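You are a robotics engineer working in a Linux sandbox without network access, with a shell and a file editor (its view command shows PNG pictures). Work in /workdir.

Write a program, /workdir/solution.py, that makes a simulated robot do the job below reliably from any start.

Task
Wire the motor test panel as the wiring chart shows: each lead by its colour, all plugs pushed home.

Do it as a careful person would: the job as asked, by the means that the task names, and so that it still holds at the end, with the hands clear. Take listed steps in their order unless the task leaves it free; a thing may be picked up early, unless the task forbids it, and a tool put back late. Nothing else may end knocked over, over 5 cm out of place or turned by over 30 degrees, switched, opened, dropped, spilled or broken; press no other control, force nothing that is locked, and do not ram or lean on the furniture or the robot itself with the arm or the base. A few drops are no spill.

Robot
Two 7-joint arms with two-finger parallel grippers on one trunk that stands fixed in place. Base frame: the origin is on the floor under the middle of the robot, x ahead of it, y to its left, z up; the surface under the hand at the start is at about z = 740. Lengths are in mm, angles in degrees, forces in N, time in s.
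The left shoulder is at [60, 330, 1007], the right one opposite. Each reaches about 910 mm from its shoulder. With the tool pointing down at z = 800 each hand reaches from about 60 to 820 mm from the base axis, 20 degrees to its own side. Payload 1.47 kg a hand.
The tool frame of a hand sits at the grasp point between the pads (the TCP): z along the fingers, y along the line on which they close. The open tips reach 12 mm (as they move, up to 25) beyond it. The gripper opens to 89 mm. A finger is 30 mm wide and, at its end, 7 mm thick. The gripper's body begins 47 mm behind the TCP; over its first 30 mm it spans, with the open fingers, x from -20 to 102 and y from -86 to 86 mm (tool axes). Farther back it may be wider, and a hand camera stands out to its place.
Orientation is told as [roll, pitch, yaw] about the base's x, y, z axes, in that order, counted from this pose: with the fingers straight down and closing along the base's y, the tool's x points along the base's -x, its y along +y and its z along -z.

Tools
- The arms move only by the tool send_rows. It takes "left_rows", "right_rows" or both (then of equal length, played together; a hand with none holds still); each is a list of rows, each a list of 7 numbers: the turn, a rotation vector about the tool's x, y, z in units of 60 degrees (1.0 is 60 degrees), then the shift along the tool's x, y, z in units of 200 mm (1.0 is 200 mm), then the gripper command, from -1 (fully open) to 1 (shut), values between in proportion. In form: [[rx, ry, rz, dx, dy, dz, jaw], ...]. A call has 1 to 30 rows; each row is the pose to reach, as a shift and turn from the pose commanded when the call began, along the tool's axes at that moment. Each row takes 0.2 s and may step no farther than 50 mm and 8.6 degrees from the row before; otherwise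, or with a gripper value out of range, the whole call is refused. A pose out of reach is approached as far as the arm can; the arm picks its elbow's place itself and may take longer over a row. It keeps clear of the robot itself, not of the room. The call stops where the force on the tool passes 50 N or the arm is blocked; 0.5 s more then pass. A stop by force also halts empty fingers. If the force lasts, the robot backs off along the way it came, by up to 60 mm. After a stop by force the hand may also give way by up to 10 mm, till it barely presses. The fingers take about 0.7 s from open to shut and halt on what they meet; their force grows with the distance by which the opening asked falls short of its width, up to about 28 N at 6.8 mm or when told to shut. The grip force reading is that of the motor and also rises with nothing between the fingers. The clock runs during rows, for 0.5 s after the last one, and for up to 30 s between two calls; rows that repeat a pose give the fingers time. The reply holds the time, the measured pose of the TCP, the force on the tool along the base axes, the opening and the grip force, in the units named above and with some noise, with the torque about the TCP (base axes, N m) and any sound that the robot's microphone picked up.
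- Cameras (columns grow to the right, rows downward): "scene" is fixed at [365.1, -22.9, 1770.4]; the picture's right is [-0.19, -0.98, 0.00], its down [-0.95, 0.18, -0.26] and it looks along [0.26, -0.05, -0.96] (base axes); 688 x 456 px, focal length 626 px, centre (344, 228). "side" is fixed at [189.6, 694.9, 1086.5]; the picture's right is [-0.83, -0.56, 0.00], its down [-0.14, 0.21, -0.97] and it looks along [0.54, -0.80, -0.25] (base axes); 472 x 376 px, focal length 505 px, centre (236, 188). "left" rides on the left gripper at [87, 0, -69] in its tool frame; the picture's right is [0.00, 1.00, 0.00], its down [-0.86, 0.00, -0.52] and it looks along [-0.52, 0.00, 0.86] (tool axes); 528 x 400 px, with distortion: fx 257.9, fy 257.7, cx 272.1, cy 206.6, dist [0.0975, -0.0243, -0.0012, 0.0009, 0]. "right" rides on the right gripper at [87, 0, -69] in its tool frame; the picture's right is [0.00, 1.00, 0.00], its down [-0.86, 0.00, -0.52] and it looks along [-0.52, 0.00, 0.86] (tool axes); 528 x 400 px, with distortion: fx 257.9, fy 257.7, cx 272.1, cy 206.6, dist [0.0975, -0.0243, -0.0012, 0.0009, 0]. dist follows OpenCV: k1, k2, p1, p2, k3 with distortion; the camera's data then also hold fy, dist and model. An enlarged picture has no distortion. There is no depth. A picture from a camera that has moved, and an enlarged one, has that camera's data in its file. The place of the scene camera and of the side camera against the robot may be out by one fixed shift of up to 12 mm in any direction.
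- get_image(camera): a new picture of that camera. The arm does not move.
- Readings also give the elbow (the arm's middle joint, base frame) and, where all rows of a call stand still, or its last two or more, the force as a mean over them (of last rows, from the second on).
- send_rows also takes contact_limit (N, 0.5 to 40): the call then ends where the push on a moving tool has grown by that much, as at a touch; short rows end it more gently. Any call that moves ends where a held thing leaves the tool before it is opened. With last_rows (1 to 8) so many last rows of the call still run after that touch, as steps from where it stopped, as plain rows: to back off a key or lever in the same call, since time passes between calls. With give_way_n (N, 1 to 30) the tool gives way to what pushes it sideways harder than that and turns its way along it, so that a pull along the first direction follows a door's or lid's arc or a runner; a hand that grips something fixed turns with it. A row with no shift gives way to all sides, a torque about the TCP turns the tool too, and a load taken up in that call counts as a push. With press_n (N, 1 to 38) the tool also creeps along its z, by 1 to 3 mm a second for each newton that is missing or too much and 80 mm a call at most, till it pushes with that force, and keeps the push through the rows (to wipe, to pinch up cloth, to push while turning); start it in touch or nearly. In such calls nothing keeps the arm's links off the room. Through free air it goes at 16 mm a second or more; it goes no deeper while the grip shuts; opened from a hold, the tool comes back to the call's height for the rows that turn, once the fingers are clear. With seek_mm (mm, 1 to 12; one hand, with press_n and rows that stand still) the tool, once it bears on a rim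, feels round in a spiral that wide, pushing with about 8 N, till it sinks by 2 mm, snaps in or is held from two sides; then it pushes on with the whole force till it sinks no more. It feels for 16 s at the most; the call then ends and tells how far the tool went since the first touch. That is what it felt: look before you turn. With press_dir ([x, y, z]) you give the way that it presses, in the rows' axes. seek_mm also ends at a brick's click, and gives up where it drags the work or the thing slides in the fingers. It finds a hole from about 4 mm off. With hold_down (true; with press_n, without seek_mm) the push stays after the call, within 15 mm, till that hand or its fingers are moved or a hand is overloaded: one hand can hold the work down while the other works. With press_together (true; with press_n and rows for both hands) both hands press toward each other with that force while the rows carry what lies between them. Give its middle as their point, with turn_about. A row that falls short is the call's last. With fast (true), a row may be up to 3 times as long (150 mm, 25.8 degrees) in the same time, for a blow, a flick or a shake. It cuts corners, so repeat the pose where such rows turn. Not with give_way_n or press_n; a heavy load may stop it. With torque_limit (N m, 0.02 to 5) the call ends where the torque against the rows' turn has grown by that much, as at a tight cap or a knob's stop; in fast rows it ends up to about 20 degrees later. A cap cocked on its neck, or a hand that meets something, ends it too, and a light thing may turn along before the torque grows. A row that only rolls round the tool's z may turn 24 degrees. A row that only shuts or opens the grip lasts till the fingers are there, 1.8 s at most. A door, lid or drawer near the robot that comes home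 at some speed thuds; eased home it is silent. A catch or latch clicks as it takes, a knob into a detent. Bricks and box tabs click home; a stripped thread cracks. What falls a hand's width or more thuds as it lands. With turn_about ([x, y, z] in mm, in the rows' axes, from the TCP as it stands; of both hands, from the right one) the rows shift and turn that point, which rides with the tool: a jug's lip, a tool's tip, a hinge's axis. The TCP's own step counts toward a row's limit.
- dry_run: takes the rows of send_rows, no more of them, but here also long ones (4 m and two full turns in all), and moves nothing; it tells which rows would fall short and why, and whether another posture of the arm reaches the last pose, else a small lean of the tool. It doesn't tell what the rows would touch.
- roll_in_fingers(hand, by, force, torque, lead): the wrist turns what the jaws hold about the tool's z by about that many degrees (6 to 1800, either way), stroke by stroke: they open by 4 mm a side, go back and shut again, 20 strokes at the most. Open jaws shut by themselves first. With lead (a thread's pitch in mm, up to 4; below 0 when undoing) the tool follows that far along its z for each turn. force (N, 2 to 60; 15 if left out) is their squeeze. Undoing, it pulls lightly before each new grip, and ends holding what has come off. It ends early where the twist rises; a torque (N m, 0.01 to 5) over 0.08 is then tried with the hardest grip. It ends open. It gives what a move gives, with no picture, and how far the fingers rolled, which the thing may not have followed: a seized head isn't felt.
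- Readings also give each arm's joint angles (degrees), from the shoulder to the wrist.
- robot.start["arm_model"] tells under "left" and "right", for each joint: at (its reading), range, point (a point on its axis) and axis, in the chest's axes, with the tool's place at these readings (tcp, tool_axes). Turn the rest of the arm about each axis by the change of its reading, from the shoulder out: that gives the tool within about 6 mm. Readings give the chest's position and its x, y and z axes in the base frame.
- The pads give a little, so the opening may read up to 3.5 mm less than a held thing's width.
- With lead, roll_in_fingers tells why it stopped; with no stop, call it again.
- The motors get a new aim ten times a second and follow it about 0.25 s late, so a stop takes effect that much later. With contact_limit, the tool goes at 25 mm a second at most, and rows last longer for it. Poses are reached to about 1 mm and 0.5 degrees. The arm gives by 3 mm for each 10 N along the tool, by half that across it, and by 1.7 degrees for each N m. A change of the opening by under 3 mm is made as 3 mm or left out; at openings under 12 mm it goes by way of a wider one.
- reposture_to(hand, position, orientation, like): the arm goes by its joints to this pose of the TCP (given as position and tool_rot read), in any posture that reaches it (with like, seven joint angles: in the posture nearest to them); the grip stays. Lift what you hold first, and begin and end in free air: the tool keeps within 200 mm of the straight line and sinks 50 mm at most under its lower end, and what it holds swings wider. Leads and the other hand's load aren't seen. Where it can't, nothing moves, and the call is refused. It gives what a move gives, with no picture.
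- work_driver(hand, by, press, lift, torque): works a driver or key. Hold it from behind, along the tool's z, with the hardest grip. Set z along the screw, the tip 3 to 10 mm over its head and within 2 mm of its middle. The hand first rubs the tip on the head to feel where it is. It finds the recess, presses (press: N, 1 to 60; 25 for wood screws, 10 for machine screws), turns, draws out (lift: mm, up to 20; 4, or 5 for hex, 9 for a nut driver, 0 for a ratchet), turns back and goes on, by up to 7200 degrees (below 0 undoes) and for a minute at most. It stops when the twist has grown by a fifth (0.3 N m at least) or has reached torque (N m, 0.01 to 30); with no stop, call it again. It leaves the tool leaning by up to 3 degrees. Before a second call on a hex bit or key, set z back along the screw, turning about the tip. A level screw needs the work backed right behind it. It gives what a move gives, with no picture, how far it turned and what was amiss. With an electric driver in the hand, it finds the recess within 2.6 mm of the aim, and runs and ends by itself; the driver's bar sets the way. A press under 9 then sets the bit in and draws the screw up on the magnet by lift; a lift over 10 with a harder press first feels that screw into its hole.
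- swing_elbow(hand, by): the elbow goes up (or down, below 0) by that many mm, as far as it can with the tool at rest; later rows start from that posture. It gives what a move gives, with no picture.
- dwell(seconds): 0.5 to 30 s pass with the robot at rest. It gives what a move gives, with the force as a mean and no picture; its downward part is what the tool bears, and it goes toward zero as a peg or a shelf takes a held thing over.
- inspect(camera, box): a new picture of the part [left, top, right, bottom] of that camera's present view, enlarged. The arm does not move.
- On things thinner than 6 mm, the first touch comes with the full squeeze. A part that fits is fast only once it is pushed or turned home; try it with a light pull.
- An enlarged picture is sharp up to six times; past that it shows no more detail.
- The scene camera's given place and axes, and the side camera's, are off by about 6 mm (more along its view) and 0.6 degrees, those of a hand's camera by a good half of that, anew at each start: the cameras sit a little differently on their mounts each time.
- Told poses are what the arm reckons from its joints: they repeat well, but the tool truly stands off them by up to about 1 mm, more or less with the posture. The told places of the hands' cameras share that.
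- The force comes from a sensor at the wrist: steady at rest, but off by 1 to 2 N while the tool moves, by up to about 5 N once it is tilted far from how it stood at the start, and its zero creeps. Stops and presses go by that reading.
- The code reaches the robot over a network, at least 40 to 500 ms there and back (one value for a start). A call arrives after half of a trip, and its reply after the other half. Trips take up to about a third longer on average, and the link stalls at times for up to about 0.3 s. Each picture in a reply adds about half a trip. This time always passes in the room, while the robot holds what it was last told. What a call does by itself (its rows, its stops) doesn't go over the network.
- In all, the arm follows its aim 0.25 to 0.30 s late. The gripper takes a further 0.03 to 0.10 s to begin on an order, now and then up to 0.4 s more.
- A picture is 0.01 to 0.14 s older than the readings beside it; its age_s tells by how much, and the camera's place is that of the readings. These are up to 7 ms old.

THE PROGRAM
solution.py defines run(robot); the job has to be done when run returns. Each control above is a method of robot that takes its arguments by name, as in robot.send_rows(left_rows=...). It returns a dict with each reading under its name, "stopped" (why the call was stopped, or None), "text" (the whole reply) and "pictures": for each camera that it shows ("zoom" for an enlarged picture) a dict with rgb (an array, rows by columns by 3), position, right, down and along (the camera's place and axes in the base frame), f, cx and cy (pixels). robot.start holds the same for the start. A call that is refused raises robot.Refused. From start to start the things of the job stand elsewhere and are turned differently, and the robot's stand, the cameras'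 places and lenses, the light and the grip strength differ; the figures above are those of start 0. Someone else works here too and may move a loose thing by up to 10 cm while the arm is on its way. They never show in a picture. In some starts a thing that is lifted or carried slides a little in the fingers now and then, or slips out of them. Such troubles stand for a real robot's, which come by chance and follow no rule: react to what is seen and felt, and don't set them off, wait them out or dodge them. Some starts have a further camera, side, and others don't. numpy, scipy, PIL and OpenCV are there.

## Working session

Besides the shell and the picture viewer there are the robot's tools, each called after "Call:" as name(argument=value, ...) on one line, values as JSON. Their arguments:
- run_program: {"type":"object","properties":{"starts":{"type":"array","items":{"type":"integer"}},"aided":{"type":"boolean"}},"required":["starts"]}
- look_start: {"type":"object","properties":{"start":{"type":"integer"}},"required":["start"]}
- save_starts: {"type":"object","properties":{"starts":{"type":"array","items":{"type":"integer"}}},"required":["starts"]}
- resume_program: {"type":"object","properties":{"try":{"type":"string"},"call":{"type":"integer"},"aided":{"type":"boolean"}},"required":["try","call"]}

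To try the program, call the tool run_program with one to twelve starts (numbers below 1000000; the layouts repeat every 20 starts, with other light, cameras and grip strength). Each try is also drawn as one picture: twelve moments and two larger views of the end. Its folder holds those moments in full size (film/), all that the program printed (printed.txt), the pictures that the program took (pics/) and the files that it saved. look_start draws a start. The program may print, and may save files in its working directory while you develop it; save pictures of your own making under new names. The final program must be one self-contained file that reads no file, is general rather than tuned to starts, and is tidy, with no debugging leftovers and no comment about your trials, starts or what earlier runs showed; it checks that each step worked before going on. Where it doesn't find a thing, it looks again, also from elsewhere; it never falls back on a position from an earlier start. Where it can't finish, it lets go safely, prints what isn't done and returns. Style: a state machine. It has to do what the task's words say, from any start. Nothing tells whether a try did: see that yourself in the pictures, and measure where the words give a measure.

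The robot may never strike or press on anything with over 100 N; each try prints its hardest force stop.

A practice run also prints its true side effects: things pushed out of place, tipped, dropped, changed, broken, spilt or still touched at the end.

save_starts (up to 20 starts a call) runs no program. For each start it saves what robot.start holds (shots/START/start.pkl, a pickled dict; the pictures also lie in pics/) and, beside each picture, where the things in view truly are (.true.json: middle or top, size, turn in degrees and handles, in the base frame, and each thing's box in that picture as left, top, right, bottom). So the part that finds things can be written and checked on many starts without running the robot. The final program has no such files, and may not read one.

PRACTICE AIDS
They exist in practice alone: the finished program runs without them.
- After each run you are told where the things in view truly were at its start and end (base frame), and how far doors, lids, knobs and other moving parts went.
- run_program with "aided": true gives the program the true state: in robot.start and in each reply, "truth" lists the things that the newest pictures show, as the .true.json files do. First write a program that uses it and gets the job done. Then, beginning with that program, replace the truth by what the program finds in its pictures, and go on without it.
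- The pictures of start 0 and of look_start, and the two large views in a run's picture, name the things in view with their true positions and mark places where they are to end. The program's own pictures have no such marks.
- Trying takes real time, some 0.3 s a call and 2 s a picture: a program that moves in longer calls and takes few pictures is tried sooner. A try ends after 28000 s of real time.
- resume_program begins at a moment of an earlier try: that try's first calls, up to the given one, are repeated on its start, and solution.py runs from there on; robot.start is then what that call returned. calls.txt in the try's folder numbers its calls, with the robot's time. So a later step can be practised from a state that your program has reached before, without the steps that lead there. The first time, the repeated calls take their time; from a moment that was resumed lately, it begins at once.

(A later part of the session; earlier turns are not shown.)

```bash
cd /workdir && cat src/h_job.py src/dev.py; cat ld.py mont.py common.py
```

```text
# ---------------------------------------------------------------- the job

class State(Enum):
    SURVEY = auto()
    CHOOSE = auto()
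    FIND = auto()
    PLAN = auto()
    TAKE = auto()
    LAY = auto()
    CARRY = auto()
    ENTER = auto()
    PUSH = auto()
    RELEASE = auto()
    FINISH = auto()
    DONE = auto()


LOOKOUTS = [(-100, -250), (-100, 250), (-190, 0), (70, -330), (70, 330), (-10, 0),
            (-200, -380), (-200, 380)]
PLUG_SEEN = 0.55


def note(*words):  # DEV
    print(*words)  # DEV


class Job:
    """The state machine: each state is a method that gives the next state."""

    def __init__(self, robot):
        self.link = Link(robot)
        self.arms = [Arm(self.link, "left"), Arm(self.link, "right")]
        self.arms[0].other, self.arms[1].other = self.arms[::-1]
        self.eyes = {arm: Eye(arm) for arm in self.arms}
        self.panel = self.room = None
        self.filled = {}  # socket: the colour plugged into it
        self.whereabouts = {}  # colour: where a loose plug of it was last seen
        self.rounds = dict.fromkeys(WIRING, 0)
        self.colour = self.socket = self.plug = self.course = self.hold = self.arm = None
        self.overviews, self.plugs, self.tries, self.shun_leaning = [], [], 0, False
        self.hole = self.idle_force = None

    def run(self):
        state = State.SURVEY
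        while state is not State.DONE:
            self.link.robot.tag = state.name; note(f"-- {self.link.last['time']:.0f}s #{self.link.robot.n} {state.name} {self.colour} {self.socket}")  # DEV
            state = getattr(self, state.name.lower())()

    # Helpers

    def use(self, arm):
        """Let one arm work while the other stands aside."""
        arm.other.park(self.room)
        self.arm = arm
        return self.eyes[arm]

    def open_sockets(self, colour):
        return [name for name in WIRING[colour] if name not in self.filled]

    def anchor(self):
        """Where the cord of the present lead is held by its other plug, if that is in."""
        for name in WIRING[self.colour]:
            if name in self.filled:
                return self.panel.socket(name) + UP * (PLUG_END - PIN_END)
        return None

    def look_over(self, spot, headings=range(0, 360, 30)):
        """A wide view of the bench about a spot, or None."""
        for arm in self.arms if spot[1] > 0 else self.arms[::-1]:
            eye = self.use(arm)
            if arm.look_at(self.room, spot, 345, headings, (0, 12, 25)):
                if arm.gap < 80:
                    arm.set_gap(FULL_GAP)
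                return eye.overview()
        return None

    def uneven(self, plug):
        return self.room.distance(plug.at([0, MIDDLE, PLUG_END])).min() < 9

    def examine(self, guess):
        """A closer look at a spotted plug from where the arm stands."""
        guess = rest_on_panel(guess, self.panel)
        view = self.eyes[self.arm].shoot(guess.surround(22))
        loose = self.uneven(guess)
        return fit_lying(guess, [view], 3, 14 if loose else 3, 6 if loose else 1)

    def loose_plugs(self, view):
        """The loose plugs of the present colour in a wide view."""
        plugs, wanted = [], len(self.open_sockets(self.colour))
        for guess in spot_plugs(view, self.colour, self.panel.bench + BODY_R, 6):
            if len(plugs) == wanted or guess.score < 0.35:
                break
            plug = self.examine(guess)
            note(f"   spot {guess.score:.2f} fit {plug.score:.2f}", dev_plug(self, plug))  # DEV
            if plug.score > PLUG_SEEN and \
                    all(np.linalg.norm(plug.middle - other.middle) > 8 for other in plugs):
                plugs.append(plug)
        return plugs

    def holding(self):
        return 9.5 < self.arm.gap < 14.5

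    def see_hold(self, slack):
        """Measure how the plug sits in the hand; False if it isn't seen there."""
        p, R = self.arm.pose
        guess = self.hold.plug(self.colour, p, R)
        view = self.eyes[self.arm].shoot(guess.surround(12))
        for scale in (slack, 3 * slack):
            plug = fit_plug(guess, [view], R.T * [[1.5 * scale], [1.0], [1.5 * scale]],
                            [R[:, 1] * 4 * scale, np.cross(R[:, 1], guess.axis) * 1.2], 13)
            if plug.score > 0.4:
                break
        hold = Hold.of(plug, p, R)
        note(f"   hold {plug.score:.2f} tip {hold.tip} angle {np.degrees(np.arctan2(hold.axis[0], hold.axis[2])):.1f} side {np.degrees(hold.axis[1]):.1f}", dev_plug(self, plug))  # DEV
        if plug.score > 0.4:
            self.hold = hold
        return plug.score > 0.4

    def tip(self):
        p, R = self.arm.pose
        return p + R @ self.hold.tip

    def travel(self, way):
        """Carry along a way, feeling for snags; False if it was cut short."""
        arm = self.arm
        for k in range(1, len(way.places), 4):
            part = slice(k, k + 4)
            p, R, q = way.places[part][-1], way.axes[part][-1], way.postures[part][-1]
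            free = arm.trace(way.places[part], way.axes[part], contact_limit=7)
            if not free or not self.holding():
                note("   travel stopped", k, self.link.last["stopped"], arm.gap)  # DEV
                return False
            if np.abs(arm.joints - q).max() > 0.25 or np.linalg.norm(arm.pose[0] - p) > 6:
                note("   posture off by", np.degrees(np.abs(arm.joints - q).max()).round(), np.linalg.norm(arm.pose[0] - p).round())  # DEV
                arm.repose(q, p, R)
        return self.holding()

    def carry_to(self, goals):
        """Plan the carry anew for the plug as it sits, and make it."""
        arm = self.arm
        way = best_carry(arm, self.room, self.hold, *arm.pose, arm.joints[None], np.zeros(1),
                         *goals(self.hold))
        note("   carry", way and f"cost {way.cost:.1f} to heading {heading_of(way.axes[-1][:, 1]) + 90:.0f} top {way.places[:, 2].max():.0f}")  # DEV
        return way is not None and self.travel(way)

    def let_go(self):
        """Set down whatever the hand holds, open it and draw back."""
        arm = self.arm
        if self.holding():
            arm.shift(-UP * max(self.tip()[2] - self.panel.bench, 1), step=4, contact_limit=2.5)
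        arm.set_gap(LEAN_GAP)
        arm.shift(-30 * arm.pose[1][:, 2] + 15 * UP, contact_limit=8)
        arm.shift(60 * UP, contact_limit=8)
        return State.FIND

    # States

    def survey(self):
        """Find the panel, and with it how the hand cameras sit."""
        self.panel, score = find_panel([View(p) for p in self.link.last["pictures"].values()])
        self.room, sightings = Room(self.panel), []
        corners = self.panel.to_base([[x, y, 0] for x in (-70, 70) for y in (-135, 135)])
        for arm in self.arms:
            eye = self.use(arm)
            for headings, slants in (((60, 90, 120), (0, 10, 25)), ((150, 180, 210), (50, 40)),
                                     ((-120, -90, -60), (0, 10, 25)), ((0, 30, -30), (-25, -15))):
                if arm.look_at(self.room, self.panel.origin, 270, arm.sign * np.array(headings), slants):
                    view = eye.shoot(corners)
                    sightings.append((view, find_collars(view, self.panel, SOCKETS, 20)))
        self.panel, mounts, misfit = adjust(self.panel, [s for s in sightings if len(s[1]) > 3])
        note("   panel", self.panel.pose, mounts, round(misfit, 2), [len(s[1]) for s in sightings])  # DEV
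        for arm in self.arms:
            arm.mount = mounts[arm.side]
        self.room = Room(self.panel)
        for spot in LOOKOUTS[:2]:
            view = self.look_over(self.panel.to_base([*spot, BENCH_TOP]))
            for colour in WIRING if view else ():
                for plug in spot_plugs(view, colour, self.panel.bench + BODY_R, 1):
                    if plug.score > getattr(self.whereabouts.get(colour), "score", 0.45):
                        self.whereabouts[colour] = plug
        return State.CHOOSE

    def choose(self):
        """Take up the next socket: the present lead's other one, or a new lead's first."""
        colours = [c for c in WIRING if self.open_sockets(c) and self.rounds[c] < 2]
        if not colours:
            return State.FINISH
        self.colour = min(colours, key=lambda c: (self.rounds[c], len(self.open_sockets(c))))
        self.socket = self.open_sockets(self.colour)[0]
        self.tries, self.shun_leaning = 0, False
        return State.FIND

    def find(self):
        """Look for the lead's loose plugs, first where one was last seen."""
        self.tries += 1
        spots = [self.panel.to_base([x, y, BENCH_TOP]) for x, y in LOOKOUTS]
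        if self.colour in self.whereabouts:
            last = self.whereabouts[self.colour].middle
            anchor = self.anchor()
            if anchor is not None:
                last = anchor + (last - anchor) * min(1, 230 / np.linalg.norm(last - anchor))
            spots.sort(key=lambda spot: np.linalg.norm(spot - last))
            spots.insert(0, np.array([*last[:2], self.panel.bench]))
        self.overviews = []
        for spot in spots if self.tries <= 7 else ():
            view = self.look_over(spot)
            self.overviews += [view] if view else []
            self.plugs = self.loose_plugs(view) if view else []
            if self.plugs:
                return State.PLAN
        self.rounds[self.colour] += 1
        return State.CHOOSE

    def plan(self):
        """Choose a plug, an arm and a grasp: straight to the socket, or to a better place."""
        options = [(plan_insertion(self.arms, self.room, plug, self.socket), plug)
                   for plug in self.plugs if not self.shun_leaning]
        options = [(plan, plug) for plan, plug in options if plan]
        if not options or min(plan.way.cost for plan, _ in options) > 7:
            clutter = clutter_map(self.overviews)
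            grasps = [Grasp(90, station, flipped, gap) for gap in (LEAN_GAP, 19)
                      for station in (MIDDLE, 38, 20, 48, 10) for flipped in (False, True)]
            for plug in self.plugs:
                plan = plan_laying(self.arms, self.room, plug, self.socket, self.anchor(),
                                   clutter, grasps)
                if plan:
                    plan.way.cost += 4
                    options.append((plan, plug))
        if not options:
            return State.FIND
        self.course, self.plug = min(options, key=lambda option: option[0].way.cost)
        for other in self.plugs:
            if other is not self.plug or len(self.plugs) == 1:
                self.whereabouts[self.colour] = other
        c = self.course; note("   plan", c.arm.side, c.grasp, f"cost {c.way.cost:.1f}", self.plug.middle, round(heading_of(self.plug.axis)), "->", c.place and (c.place.middle, round(heading_of(c.place.axis))))  # DEV
        return State.TAKE

    def take(self):
        """Go over the plug, look again, go down on it, grip it and lift it."""
        arm, grasp, way = self.course.arm, self.course.grasp, self.course.way
        eye = self.use(arm)
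        arm.set_gap(grasp.gap)
        _, route = arm.route(self.room, way.postures[:1], np.zeros(1))
        if not route or not arm.follow(route, way.places[0], way.axes[0]):
            note("   no route")  # DEV
            return State.FIND
        loose = self.uneven(self.plug)
        plug = fit_lying(self.plug, [eye.shoot(self.plug.surround(18))], 3, 8 if loose else 3,
                         4 if loose else 0.8)
        note(f"   refit {plug.score:.2f} moved {plug.middle - self.plug.middle}", dev_plug(self, plug))  # DEV
        if plug.score < PLUG_SEEN - 0.1:
            return State.FIND
        p, R = grasp.pose(plug)
        arm.move(p + UP * 22, R)
        clear = arm.move(p + UP * 6, R, contact_limit=4, step=4, rest=0)
        touched = not clear or not arm.move(p - UP * (3 if grasp.leaning else 0), R, step=1,
                                            contact_limit=3, rest=0)
        short = arm.pose[0][2] - p[2]
        note(f"   down: touched {touched} short {short:.1f} off {arm.pose[0] - p}")  # DEV
        if touched:
            arm.shift(UP * 0.8)
        if short < (2.2 if grasp.leaning else 3):
            arm.set_gap(0)
            note("   gap", arm.gap)  # DEV
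            self.hold = Hold.of(plug, *arm.pose)
            self.hold.tip[1] = self.hold.axis[1] = 0
            if 10.3 < arm.gap < (12.9 if grasp.leaning else 14) and \
                    arm.shift(UP * LIFT, step=5, contact_limit=7) and self.holding():
                self.see_hold(1.0)
                return State.LAY if self.course.place else State.CARRY
        self.shun_leaning = grasp.leaning
        return self.let_go()

    def lay(self):
        """Lay the held plug out at the chosen place."""
        arm, place, grasp = self.arm, self.course.place, self.course.grasp
        if not self.carry_to(laying_goals(grasp, place)):
            return self.let_go()
        p, R = laying_pose(grasp, self.hold, place)
        if arm.move(p + UP * 7, R, step=5, contact_limit=5, rest=0):
            arm.move(p - UP * 2, R, step=1.5, contact_limit=2.5, rest=0)
        arm.set_gap(LEAN_GAP)
        arm.shift(UP * 70)
        self.shun_leaning = False
        self.whereabouts[self.colour] = place
        plug = fit_lying(place, [self.eyes[arm].shoot(place.surround(22))], 4, 3, 0.8)
        note(f"   laid {plug.score:.2f} moved {plug.middle - place.middle}", dev_plug(self, plug))  # DEV
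        self.tries += 1
        if plug.score < PLUG_SEEN or self.tries > 7:
            return State.FIND
        self.plugs = [plug]
        return State.PLAN

    def carry(self):
        """Swing the held plug upright and bring it over its socket."""
        if not self.carry_to(lambda hold: insertion_poses(self.room, hold, self.socket)):
            return self.let_go()
        return State.ENTER

    def aim(self):
        """Measure plug and socket from one place, and stand the plug just over the hole."""
        arm = self.arm
        self.see_hold(0.6)
        empty = [name for name in SOCKETS if name not in self.filled
                 and np.linalg.norm(SOCKETS[name] - SOCKETS[self.socket]) < 125]
        frame = np.array([self.panel.socket(name) for name in empty])[:, None] \
            + 16 * level(np.arange(0.0, 360.0, 90.0))
        self.hole, count = sight_socket(self.eyes[arm].shoot(frame), self.panel, self.socket, empty)
        note(f"   hole from {count}: {self.hole - self.panel.socket(self.socket)}")  # DEV
        R = arm.pose[1]
        R = Rotation.from_rotvec(np.cross(R @ self.hold.axis, -UP)).as_matrix() @ R
        arm.move(self.hole + UP * 10 - R @ self.hold.tip, R, step=8)
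        return R

    def enter(self):
        """Feel the pin into the hole: where aimed, else at points round about."""
        arm, R = self.arm, self.aim()
        out, side = unit(R[:, 0] * [1, 1, 0]), R[:, 1]
        probes = [(0, 0), (1.7, 0), (-1.7, 0), (0.9, 1.5), (-0.9, -1.5), (-0.9, 1.5), (0.9, -1.5),
                  (3.3, 0), (-3.3, 0), (2.6, 1.5), (-2.6, -1.5), (2.6, -1.5), (-2.6, 1.5),
                  (0, 3), (0, -3)]
        for a, b in probes:
            target = self.hole + a * out + b * side
            for _ in range(3):
                arm.shift(target + UP * 4 - self.tip(), step=4)
                if np.linalg.norm((target - self.tip())[:2]) < 0.4:
                    break
            self.idle_force = arm.force
            arm.shift(-UP * 7, step=1.4, contact_limit=4)
            for _ in range(4):
                force = arm.force - self.idle_force
                note(f"   probe {a} {b}: at {self.tip() - self.hole} F {force}")  # DEV
                if self.hole[2] - self.tip()[2] > 4.6:
                    return State.PUSH
                if force[2] > 7:
                    break
                arm.shift([*0.3 * force[:2], -np.clip((8.5 - force[2]) * 0.7, 1, 3)], step=4)
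            self.eyes[arm].shoot(self.hole + 14 * np.vstack([np.eye(3), -np.eye(3)]))  # DEV
            self.unload()
            if not self.holding():
                break
        return self.let_go()

    def unload(self):
        """Ease off till the hand hardly presses any more."""
        for _ in range(5):
            force = self.arm.force - self.idle_force
            if np.linalg.norm(force) < 3:
                break
            self.arm.shift(force * [0.25, 0.25, 0.45], step=6)

    def push(self):
        """Push the plug home, yielding sideways so that the pin doesn't jam."""
        arm, self.link.heard = self.arm, ""
        for _ in range(40):
            force, depth = arm.force - self.idle_force, self.hole[2] - self.tip()[2]
            note(f"   push {depth:.1f} F {force} {self.link.heard}")  # DEV
            if "snap" in self.link.heard or force[2] > 40 or depth > PIN_END + 3:
                break
            arm.shift([*0.35 * force[:2], -2.2])
        self.snapped = "snap" in self.link.heard
        return State.RELEASE

    def release(self):
        """Let go of the plug, draw back and see that it stands home."""
        arm = self.arm
        self.unload()
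        arm.set_gap(RELEASE_GAP)
        back = -arm.pose[1][:, 2]
        free = arm.shift(45 * back, step=5, contact_limit=5)
        socket = self.hole
        guess = Plug(self.colour, socket - UP * PIN_END, -UP)
        self.eyes[arm].shoot(guess.surround(20))
        free = free and arm.shift(40 * back + 70 * UP, step=5, contact_limit=5)
        note(f"   snapped {self.snapped} free {free}", dev_plug(self, guess))  # DEV
        self.link.robot.get_image(camera="scene")  # DEV
        if not self.snapped:
            return State.FINISH
        self.filled[self.socket] = self.colour
        self.room = Room(self.panel, self.filled)
        return State.CHOOSE

    def finish(self):
        """Take the hands clear and say what isn't done."""
        for arm in self.arms:
            arm.park(self.room)
        for colour in WIRING:
            for name in self.open_sockets(colour):
                print(f"Not done: the {colour} lead is not plugged into {name}.")
        return State.DONE


def run(robot):
    robot = Spy(robot)  # DEV
    Job(robot).run()


# ======== DEV ========
import pickle as _pk, time as _tm
np.set_printoptions(precision=1, suppress=True, linewidth=200)
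class Spy:
    """Logs calls, keeps pictures (as jpg-free png are in pics/) with readings and truth."""
    def __init__(s, robot):
        s._r=robot; s.start=dict(robot.start); s.Refused=robot.Refused; s.last=robot.start; s.n=0; s.shots=[]; s.tag=''; s.log=open('log.txt','w'); s.t0=_tm.time(); s.truth=None
    def __getattr__(s, name):
        def f(**k):
            try: r=getattr(s._r,name)(**k)
            except s._r.Refused as e:
                s.log.write(f'   REFUSED {name} {e}\n'); s.log.flush(); print('   REFUSED',name,str(e)[:200]); raise
            s.n+=1
            if 'truth' in r: s.truth=r['truth']
            if name in('inspect','get_image'):
                pic=dict(list(r['pictures'].values())[0]); rgb=pic.pop('rgb')
                pic['png']=cv2.imencode('.jpg',rgb[:,:,::-1],[1,97])[1].tobytes()
                pic.update(n=s.n,tag=s.tag,cam=k['camera'],read={a:b for a,b in s.last.items() if a not in('pictures','truth','text','arm_model')},truth=r.get('truth'),extra=dict(SPY_EXTRA))
                with open('shots.pk','ab') as o: _pk.dump(pic,o)
                s.log.write(f'{s.n} {name} {k} [{s.tag}]\n')
                if name=='get_image' and 'left_position' not in r: r={**s.last,**r}
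            else:
                s.last=r
                h=k.get('hand') or ('left' if 'left_rows' in k else 'right')
                ex=[x[:110] for x in r['text'].split('\n') if not x.startswith(('left_','right_','time','chest','left joints','right joints'))]
                o={a:b for a,b in k.items() if a not in('left_rows','right_rows','hand','position','orientation','like')}
                lk=' like_err %.0f'%np.abs(np.array(k['like'])-r[h+'_joint angles']).max() if 'like' in k else ''
                s.log.write(f"{s.n} t={r['time']} {name[:4]} {h[0]} {r[h+'_position']} {r[h+'_tool_rot']} F{np.array(r.get(h+'_mean force',r[h+'_ft_force']))} g{r[h+'_finger_gap']} q{np.round(r[h+'_joint angles']).astype(int)} el{np.round(r[h+'_elbow']).astype(int)}{lk} {o or ''} {ex or ''}\n")
            s.log.flush()
            return r
        return f
SPY_EXTRA={}

def dev_plug(job,p):
    T=job.link.robot.truth
    s=f'at {p.at(26.5)} h{heading_of(p.axis):.0f} p{np.degrees(np.arcsin(p.axis[2])):.0f}'
    T=[t for t in T or [] if t['name']==p.colour+' plug']
    if not T: return s
    t=min(T,key=lambda t:np.linalg.norm(p.at(26.5)-t['centre']))
    return s+f" err {p.at(26.5)-t['centre']} tilt {t.get('tilt')}"
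import pickle,cv2,numpy as np
def load(run):
    out=[]
    with open(f'/workdir/runs/{run}/shots.pk','rb') as f:
        while True:
            try: p=pickle.load(f)
            except EOFError: break
            p['rgb']=np.ascontiguousarray(cv2.imdecode(np.frombuffer(p.pop('png'),np.uint8),1)[:,:,::-1]); out.append(p)
    return out
import sys,cv2,numpy as np,os
def mont(out,files,cols=3,scale=1.0):
    ims=[cv2.imread(f) if isinstance(f,str) else f for f in files]
    H=max(i.shape[0] for i in ims);W=max(i.shape[1] for i in ims)
    rows=(len(ims)+cols-1)//cols
    M=np.zeros((rows*H,cols*W,3),np.uint8)
    for k,i in enumerate(ims):
        r,c=divmod(k,cols); M[r*H:r*H+i.shape[0],c*W:c*W+i.shape[1]]=i
        if isinstance(files[k],str): cv2.putText(M,os.path.basename(files[k])[:-4],(c*W+5,r*H+18),0,0.55,(255,0,255),1)
    if scale!=1: M=cv2.resize(M,None,fx=scale,fy=scale,interpolation=cv2.INTER_AREA if scale<1 else cv2.INTER_CUBIC)
    cv2.imwrite(out,M)
if __name__=='__main__':
    mont('v/m.png',sys.argv[3:],int(sys.argv[1]),float(sys.argv[2]))
import sys,pickle,time,glob; sys.path.insert(0,'/workdir')
from ld import *; from mont import mont
import os
PARTS=[f for f in sorted(glob.glob('/workdir/src/[a-w]_*.py'))]
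exec(''.join(open(f).read() for f in PARTS))
np.set_printoptions(precision=2,suppress=True,linewidth=200)
def calviews(run,tags):
    pose,m,_=pickle.load(open('/workdir/cal.pk','rb'))[run]; out=[]
    for s in load(run):
        if s['tag'] in tags:
            v=View(s,m[s['cam']]); v.side=s['cam']; v.s=s; h=v.side
            v.tool=(np.array(s['read'][h+'_position']),Rotation.from_euler('xyz',s['read'][h+'_tool_rot'],degrees=True).as_matrix()@HAND_DOWN); v.gap=s['read'][h+'_finger_gap']
            out.append(v)
    return Panel(*pose),out
RUNS=sorted(r.split('/')[-1] for r in glob.glob('/workdir/runs/01[01]_*'))
```

```bash
cd /workdir && ls runs/013_start0 && cat runs/013_start0/printed.txt | cut -c1-220 | head -230
```

```text
calls.txt
film
film.png
log.txt
pics
printed.txt
shots.pk
solution.py
-- 0s #2 SURVEY None None
   panel [640.  -29.3 784.9   0.5] {'left': array([-4.4,  0.2, -1.4, -0.5,  0.1, -0.4]), 'right': array([ 0.4,  0.3, -4.6, -0.1, -0.4, -0.5])} 0.55 [10, 8, 9, 10, 10, 10, 9, 10]
-- 50s #36 CHOOSE None None
-- 50s #36 FIND red SUPPLY OUT
   spot 0.84 fit 0.85 at [ 498.2 -219.9  745.9] h-180 p-0 err [ 0.2  0.1 -0.1] tilt 90
   spot 0.82 fit 0.84 at [ 498.  -176.9  745.8] h-180 p0 err [-0.   0.1 -0.2] tilt 90
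-- 57s #44 PLAN red SUPPLY OUT
   plan right Grasp(angle=35, station=29.5, flipped=False, gap=26.0, cost=0.0) cost 1.9 [ 501.2 -219.9  745.9] -180 -> None
-- 57s #44 TAKE red SUPPLY OUT
   refit 0.86 moved [-0.5  0.2 -0.5] at [ 497.6 -219.7  745.4] h-180 p0 err [-0.4  0.3 -0.6] tilt 90
   down: touched True short -0.7 off [ 0.1  0.2 -0.7]
   gap 11.5
   hold 0.83 tip [ 8.2 -0.3 51.4] angle 35.5 side 0.0 at [ 498.3 -220.   789.5] h-180 p1 err [-0.7  0.  -0.5] tilt 90
-- 78s #55 CARRY red SUPPLY OUT
   carry cost 0.4 to heading 180 top 882
-- 93s #60 ENTER red SUPPLY OUT
   hold 0.83 tip [ 8.2 -0.1 51.1] angle 36.6 side -0.1 at [690.7 -49.8 837.6] h170 p-89 err [ 1.7 -0.8 -0.4] tilt 1
   hole from 5: [-0.8 -1.6 -0.1]
   probe 0 0: at [ 0.5  0.4 -2. ] F [1.1 0.  1.5]
   probe 0 0: at [ 0.6  0.5 -4.9] F [ 0.9 -0.3  3.4]
-- 102s #67 PUSH red SUPPLY OUT
   push 4.9 F [ 0.9 -0.3  3.4] 
   push 5.1 F [-0.7 -1.3  6. ] 
   push 6.0 F [-1.2 -0.9  7.6] 
   push 7.7 F [ 1.1 -0.1  6.6] 
   push 9.2 F [-0.4 -0.7  7.5] 
   push 9.7 F [-0.5 -0.8  9.9] 
   push 10.1 F [-0.9 -1.1 12. ] 
   push 11.0 F [-1.6 -1.3 13.7] 
   push 11.1 F [-0.5 -0.5 15.2] 
   push 11.6 F [-1.4 -0.8 17. ] 
   push 11.8 F [-0.5 -0.4 19. ] 
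   push 12.3 F [-1.3 -0.6 20.7] 
   push 16.4 F [ 0.7  0.  18.1] heard: snap
-- 118s #79 RELEASE red SUPPLY OUT
   snapped True free True at [689.4 -51.4 795.8] h-180 p-90 err [-0.6 -0.4 -0.2] tilt 1
-- 135s #89 CHOOSE red SUPPLY OUT
-- 135s #89 FIND red FUSE IN
   spot 0.86 fit 0.86 at [ 511.  -153.1  745.9] h-172 p-8 err [-1.   0.9 -3.1] tilt 77
-- 139s #96 PLAN red FUSE IN
   plan right Grasp(angle=42, station=29.5, flipped=False, gap=26.0, cost=1.2) cost 1.8 [ 513.9 -152.7  746.3] -172 -> None
-- 139s #96 TAKE red FUSE IN
   refit 0.86 moved [ 0.3 -1.   0.6] at [ 511.3 -154.   746.3] h-173 p-11 err [-0.7 -0.  -2.7] tilt 77
   down: touched False short -2.7 off [ 0.6  0.2 -2.7]
   gap 12.5
   hold 0.81 tip [16.9 -0.6 47.2] angle 42.3 side -0.5 at [ 511.4 -153.8  792.1] h-173 p-11 err [-0.6  0.2 -0.9] tilt 77
-- 155s #105 CARRY red FUSE IN
   carry cost 0.1 to heading 180 top 876
-- 166s #110 ENTER red FUSE IN
   hold 0.69 tip [16.4 -0.3 46.9] angle 42.4 side -1.0 at [591.  -58.8 838.1] h-87 p-89 err [1.  0.2 0.1] tilt 2
   hole from 3: [-0.6 -0.6 -0. ]
   probe 0 0: at [ 0.3  0.4 -1.7] F [0.4 1.4 1.6]
   probe 0 0: at [ 0.3  0.6 -4.4] F [-0.7  0.1  4.1]
   probe 0 0: at [ 0.6  0.5 -5.2] F [-1.9 -1.   7.5]
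-- 177s #119 PUSH red FUSE IN
   push 5.2 F [-1.9 -1.   7.5] 
   push 7.1 F [0.6 0.9 6.9] 
   push 8.8 F [-0.4 -0.5  8.4] 
   push 8.7 F [-1.4 -0.6 11.3] 
   push 9.6 F [-0.9 -1.2 13.9] 
   push 10.6 F [-1.2 -1.3 15.6] 
   push 10.9 F [-0.6 -0.7 18. ] 
   push 11.9 F [-1.4 -1.3 20.1] 
   push 14.2 F [ 0.7  0.6 18.9] 
   push 15.9 F [ 0.7  0.4 19.4] heard: snap
-- 189s #128 RELEASE red FUSE IN
   snapped True free True at [589.7 -59.4 795.9] h-180 p-90 err [-0.3 -0.4 -0.1] tilt 1
-- 205s #137 CHOOSE red FUSE IN
-- 205s #137 FIND blue METER IN
   spot 0.80 fit 0.82 at [ 671.1 -274.4  745.4] h163 p1 err [ 0.1  0.6 -0.6] tilt 90
   spot 0.79 fit 0.81 at [ 683.5 -233.1  745.2] h163 p1 err [-0.5  0.9 -0.8] tilt 90
-- 209s #145 PLAN blue METER IN
   plan right Grasp(angle=90, station=29.5, flipped=False, gap=26.0, cost=0.0) cost 7.1 [ 673.9 -275.3  745.3] 163 -> (array([ 597. , -239.8,  745.9]), 90)
-- 209s #145 TAKE blue METER IN
   refit 0.86 moved [ 0.6 -1.3 -0.9] at [ 671.6 -275.7  744.6] h163 p3 err [ 0.6 -0.7 -1.4] tilt 90
   down: touched False short -0.6 off [-0.5 -0.  -0.6]
   gap 11.5
   hold 0.85 tip [29.  -0.5 23.5] angle 88.3 side -0.2 at [ 671.9 -276.9  789.8] h164 p1 err [ 0.9  0.1 -1.2] tilt 90
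-- 227s #154 LAY blue METER IN
   carry cost 0.3 to heading 90 top 814
   laid 0.84 moved [-0.3  1.6 -1.2] at [ 596.1 -235.2  744.7] h101 p0 err [-0.9 -0.2 -1.3] tilt 90
-- 244s #164 PLAN blue METER IN
   plan right Grasp(angle=35, station=29.5, flipped=False, gap=26.0, cost=0.0) cost 1.4 [ 596.7 -238.1  744.7] 101 -> None
-- 244s #164 TAKE blue METER IN
   refit 0.83 moved [ 0.8  1.2 -0.4] at [ 597.  -234.   744.3] h101 p1 err [-0.   1.  -1.7] tilt 90
   down: touched True short 0.6 off [-0.1  0.3  0.6]
   gap 11.5
   hold 0.83 tip [ 7.2 -0.1 51.5] angle 36.0 side -0.1 at [ 597.  -233.8  788.8] h101 p2 err [-1.   1.2 -2.2] tilt 90
-- 260s #175 CARRY blue METER IN
   carry cost 1.3 to heading 270 top 883
-- 274s #180 ENTER blue METER IN
   hold 0.83 tip [ 6.6 -1.4 51.6] angle 36.7 side -0.5 at [ 691.9 -102.1  836.9] h-69 p-89 err [-0.1  2.9 -1.1] tilt 2
   hole from 1: [-0.4 -0.4 -0.5]
   probe 0 0: at [-0.   0.7 -0.8] F [-0.1  1.4  2.9]
   probe 0 0: at [ 0.5  1.1 -4.4] F [2.  2.3 2.3]
   probe 0 0: at [ 0.5  1.1 -4.8] F [-1.1  0.4  6.1]
-- 283s #187 PUSH blue METER IN
   push 4.8 F [-1.1  0.4  6.1] 
   push 5.8 F [-1.2  0.1  8.2] 
   push 7.9 F [-0.4  0.4  7.3] 
   push 8.4 F [-1.   0.7  9.5] 
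   push 8.6 F [-1.6 -0.7 12.4] 
   push 8.6 F [-2.1 -0.1 14.8] 
   push 10.3 F [-0.7  1.1 14.6] 
   push 11.1 F [-1.5  1.  16.4] 
   push 11.7 F [-1.4  1.1 18.1] 
   push 15.3 F [-0.6  1.2 16.6] heard: snap
-- 295s #196 RELEASE blue METER IN
   snapped True free True at [ 690.3 -102.3  795.4] h-180 p-90 err [ 0.3  0.7 -1.6] tilt 1
-- 310s #205 CHOOSE blue METER IN
-- 310s #205 FIND blue LAMP OUT
   spot 0.87 fit 0.86 at [ 692.8 -200.7  741. ] h-49 p-14 err [ 0.8  1.3 -7. ] tilt 75
-- 314s #212 PLAN blue LAMP OUT
-- 314s #212 FIND blue LAMP OUT
   spot 0.87 fit 0.86 at [ 692.7 -200.7  741.3] h-49 p-14 err [ 0.7  1.3 -6.7] tilt 75
-- 323s #218 PLAN blue LAMP OUT
-- 323s #218 FIND blue LAMP OUT
   spot 0.87 fit 0.86 at [ 692.8 -200.7  741.1] h-49 p-14 err [ 0.8  1.3 -6.9] tilt 75
-- 331s #224 PLAN blue LAMP OUT
-- 331s #224 FIND blue LAMP OUT
   spot 0.87 fit 0.86 at [ 692.8 -200.8  741.3] h-49 p-14 err [ 0.8  1.2 -6.7] tilt 75
-- 340s #230 PLAN blue LAMP OUT
-- 340s #230 FIND blue LAMP OUT
   spot 0.87 fit 0.86 at [ 692.8 -200.7  741.2] h-49 p-14 err [ 0.8  1.3 -6.8] tilt 75
-- 348s #236 PLAN blue LAMP OUT
-- 348s #236 FIND blue LAMP OUT
   spot 0.87 fit 0.86 at [ 692.7 -200.8  741.4] h-48 p-14 err [ 0.7  1.2 -6.6] tilt 75
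-- 357s #242 PLAN blue LAMP OUT
-- 357s #242 FIND blue LAMP OUT
   spot 0.87 fit 0.86 at [ 692.8 -200.7  741.1] h-48 p-14 err [ 0.8  1.3 -6.9] tilt 75
-- 366s #248 PLAN blue LAMP OUT
-- 366s #248 FIND blue LAMP OUT
-- 366s #248 CHOOSE blue LAMP OUT
-- 366s #248 FIND black SUPPLY IN
   spot 0.75 fit 0.74 at [651.3 261.2 744.9] h-150 p1 err [ 0.3 -0.8 -1.1] tilt 90
   spot 0.67 fit 0.67 at [629.6 298.5 745.4] h-150 p0 err [-0.4 -0.5 -0.6] tilt 90
-- 378s #256 PLAN black SUPPLY IN
   plan left Grasp(angle=90, station=29.5, flipped=False, gap=26.0, cost=0.0) cost 8.2 [653.9 262.7 744.9] -150 -> (array([523. , 179.6, 745.9]), -150)
-- 378s #256 TAKE black SUPPLY IN
   refit 0.76 moved [ 1.5  1.4 -0.2] at [652.8 262.7 744.7] h-150 p1 err [ 1.8  0.7 -1.3] tilt 90
   down: touched False short -0.1 off [-0.1  0.2 -0.1]
   gap 11.5
   hold 0.75 tip [28.8  0.1 24.1] angle 88.5 side -0.4 at [653.2 263.7 789.3] h-149 p-0 err [ 2.2  1.7 -1.7] tilt 90
-- 398s #266 LAY black SUPPLY IN
   carry cost 0.0 to heading 210 top 814
   laid 0.74 moved [-0.1  0.1 -1. ] at [520.  178.9 744.9] h-165 p1 err [ 2.  -0.1 -1.1] tilt 90
-- 416s #276 PLAN black SUPPLY IN
   plan left Grasp(angle=35, station=29.5, flipped=False, gap=26.0, cost=0.0) cost 4.2 [522.9 179.6 744.9] -165 -> None
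-- 416s #276 TAKE black SUPPLY IN
   refit 0.86 moved [-1.2  0.5 -1.2] at [518.9 179.3 743.8] h-165 p1 err [ 0.9  0.3 -2.2] tilt 90
   down: touched True short 1.6 off [0.3 0.6 1.6]
   gap 11.5
   hold 0.75 tip [ 7.   1.  51.9] angle 35.7 side 0.0 at [519.3 180.4 788.7] h-165 p2 err [ 0.3  1.4 -1.3] tilt 90
-- 434s #287 CARRY black SUPPLY IN
   carry cost 1.3 to heading 135 top 883
   posture off by 15.0 1.0
-- 449s #293 ENTER black SUPPLY IN
   hold 0.66 tip [ 7.   0.6 52.1] angle 36.1 side -0.3 at [689.7  -7.7 836.7] h165 p-89 err [ 3.7 -0.7  1.7] tilt 1
   hole from 4: [ 1.7 -1.3  1.4]
   probe 0 0: at [ 0.6 -0.2 -2.1] F [ 1.1 -0.2  0.7]
   probe 0 0: at [ 0.9  0.  -5. ] F [0.2 0.7 2.6]
-- 459s #301 PUSH black SUPPLY IN
   push 5.0 F [0.2 0.7 2.6] 
   push 5.8 F [-0.3  1.1  3.9] 
   push 7.9 F [ 1.3 -0.3  3.9] 
   push 9.4 F [-0.2  0.5  4.8] 
   push 9.9 F [-1.2  1.3  6.7] 
   push 10.3 F [-0.6  0.6  8.8] 
   push 11.4 F [-0.8  0.6 10. ] 
   push 11.9 F [-0.1  0.5 11.7] 
   push 13.0 F [-0.1  0.6 12.4] 
   push 15.3 F [ 0.1 -0.4 12. ] heard: snap
-- 471s #310 RELEASE black SUPPLY IN
   snapped True free True at [691.5  -9.2 797.3] h-180 p-90 err [ 1.5 -0.2  1.3] tilt 1
-- 487s #319 CHOOSE black SUPPLY IN
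-- 487s #319 FIND black MOTOR OUT
   spot 0.75 fit 0.81 at [639.8 190.1 745.5] h137 p2 err [ 2.8  2.1 -2.5] tilt 75
-- 491s #326 PLAN black MOTOR OUT
   plan left Grasp(angle=90, station=29.5, flipped=False, gap=26.0, cost=0.0) cost 6.7 [642.  188.  745.4] 137 -> (array([557.7, 214.9, 745.9]), 60)
-- 491s #326 TAKE black MOTOR OUT
   refit 0.67 moved [-1.4 -2.8  1.5] at [638.7 187.4 746.4] h133 p-9 err [ 1.7 -0.6 -1.6] tilt 75
   down: touched False short -0.5 off [-0.4  0.1 -0.5]
   gap 12.0
   hold 0.82 tip [28.   0.5 24.9] angle 86.2 side -0.8 at [639.7 187.  791.5] h133 p-13 err [ 2.7 -1.  -2.5] tilt 75
-- 513s #337 LAY black MOTOR OUT
   carry cost 0.3 to heading 59 top 814
   laid 0.78 moved [-3.3  2.2 -1. ] at [555.3 219.9 745.1] h72 p3 err [ 0.3 -0.1 -0.9] tilt 90
-- 530s #347 PLAN black MOTOR OUT
   plan left Grasp(angle=35, station=29.5, flipped=False, gap=26.0, cost=0.0) cost 0.3 [554.4 217.1 744.9] 72 -> None
-- 530s #347 TAKE black MOTOR OUT
   refit 0.73 moved [ 0.8  0.4 -0.7] at [556.1 220.4 744.3] h72 p1 err [ 1.1  0.4 -1.7] tilt 90
   down: touched True short 0.0 off [0.4 0.5 0. ]
   gap 12.5
   hold 0.75 tip [ 7.4  0.2 51. ] angle 35.4 side 0.1 at [555.9 220.1 788.2] h72 p1 err [ 0.9  0.1 -2.8] tilt 90
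-- 548s #358 CARRY black MOTOR OUT
   carry cost 0.1 to heading 90 top 882
-- 561s #363 ENTER black MOTOR OUT
   hold 0.65 tip [ 7.5  0.3 50.8] angle 36.6 side -0.1 at [590.1  -1.  837.1] h105 p-88 err [ 1.1 -1.  -0.9] tilt 0
   hole from 2: [ 1.3  0.6 -0.1]
   probe 0 0: at [ 0.  -1.1 -3.2] F [ 1.1 -0.8  0.9]
   probe 0 0: at [ 0.1 -1.  -4.4] F [-0.1 -0.8  3. ]
   probe 0 0: at [-0.  -1.  -5.4] F [-1.5  0.7  5.3]
-- 572s #372 PUSH black MOTOR OUT
   push 5.4 F [-1.5  0.7  5.3] 
   push 7.1 F [-0.6  0.1  6. ] 
   push 9.2 F [-0.6  0.   6.1] 
   push 9.2 F [-2.   0.9  9.2] 
   push 9.3 F [-1.5 -0.1 11.3] 
   push 10.9 F [-0.6 -0.3 12.3] 
   push 11.6 F [-1.5 -0.2 14.4] 
   push 12.1 F [-0.8 -0.2 15.8] 
   push 14.6 F [-0.3 -0.8 15.7] 
   push 16.4 F [-1.2  0.6 16.9] heard: snap
-- 585s #381 RELEASE black MOTOR OUT
   snapped True free True at [591.1  -0.3 795.9] h-180 p-90 err [ 1.1  0.7 -0.1] tilt 0
-- 602s #391 CHOOSE black MOTOR OUT
-- 602s #391 FIND yellow LAMP IN
   spot 0.76 fit 0.83 at [456.5  72.2 744.7] h156 p0 err [ 0.5 -0.8 -1.3] tilt 90
   spot 0.73 fit 0.82 at [473.9 111.6 744.8] h156 p1 err [-0.1 -0.4 -1.2] tilt 90
-- 606s #399 PLAN yellow LAMP IN
   plan left Grasp(angle=90, station=29.5, flipped=True, gap=26.0, cost=0.0) cost 6.9 [476.6 110.4 744.7] 156 -> (array([455. , -31.1, 745.9]), -120)
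-- 606s #399 TAKE yellow LAMP IN
   refit 0.86 moved [-1.8  1.3 -1.4] at [472.1 112.9 743.4] h156 p1 err [-1.9  0.9 -2.6] tilt 90
   down: touched False short 0.5 off [ 0.3 -0.2  0.5]
   gap 11.5
   hold 0.81 tip [-31.2   0.8  24.1] angle -90.1 side 0.3 at [469.6 112.4 787.4] h156 p1 err [-3.4  1.4 -2.6] tilt 90
-- 625s #408 LAY yellow LAMP IN
   carry cost 0.3 to heading 60 top 815
   laid 0.86 moved [ 2.3 10.5 -1.6] at [455.3 -22.9 744.4] h-132 p1 err [ 0.3 -1.9 -1.6] tilt 90
-- 642s #418 PLAN yellow LAMP IN
```

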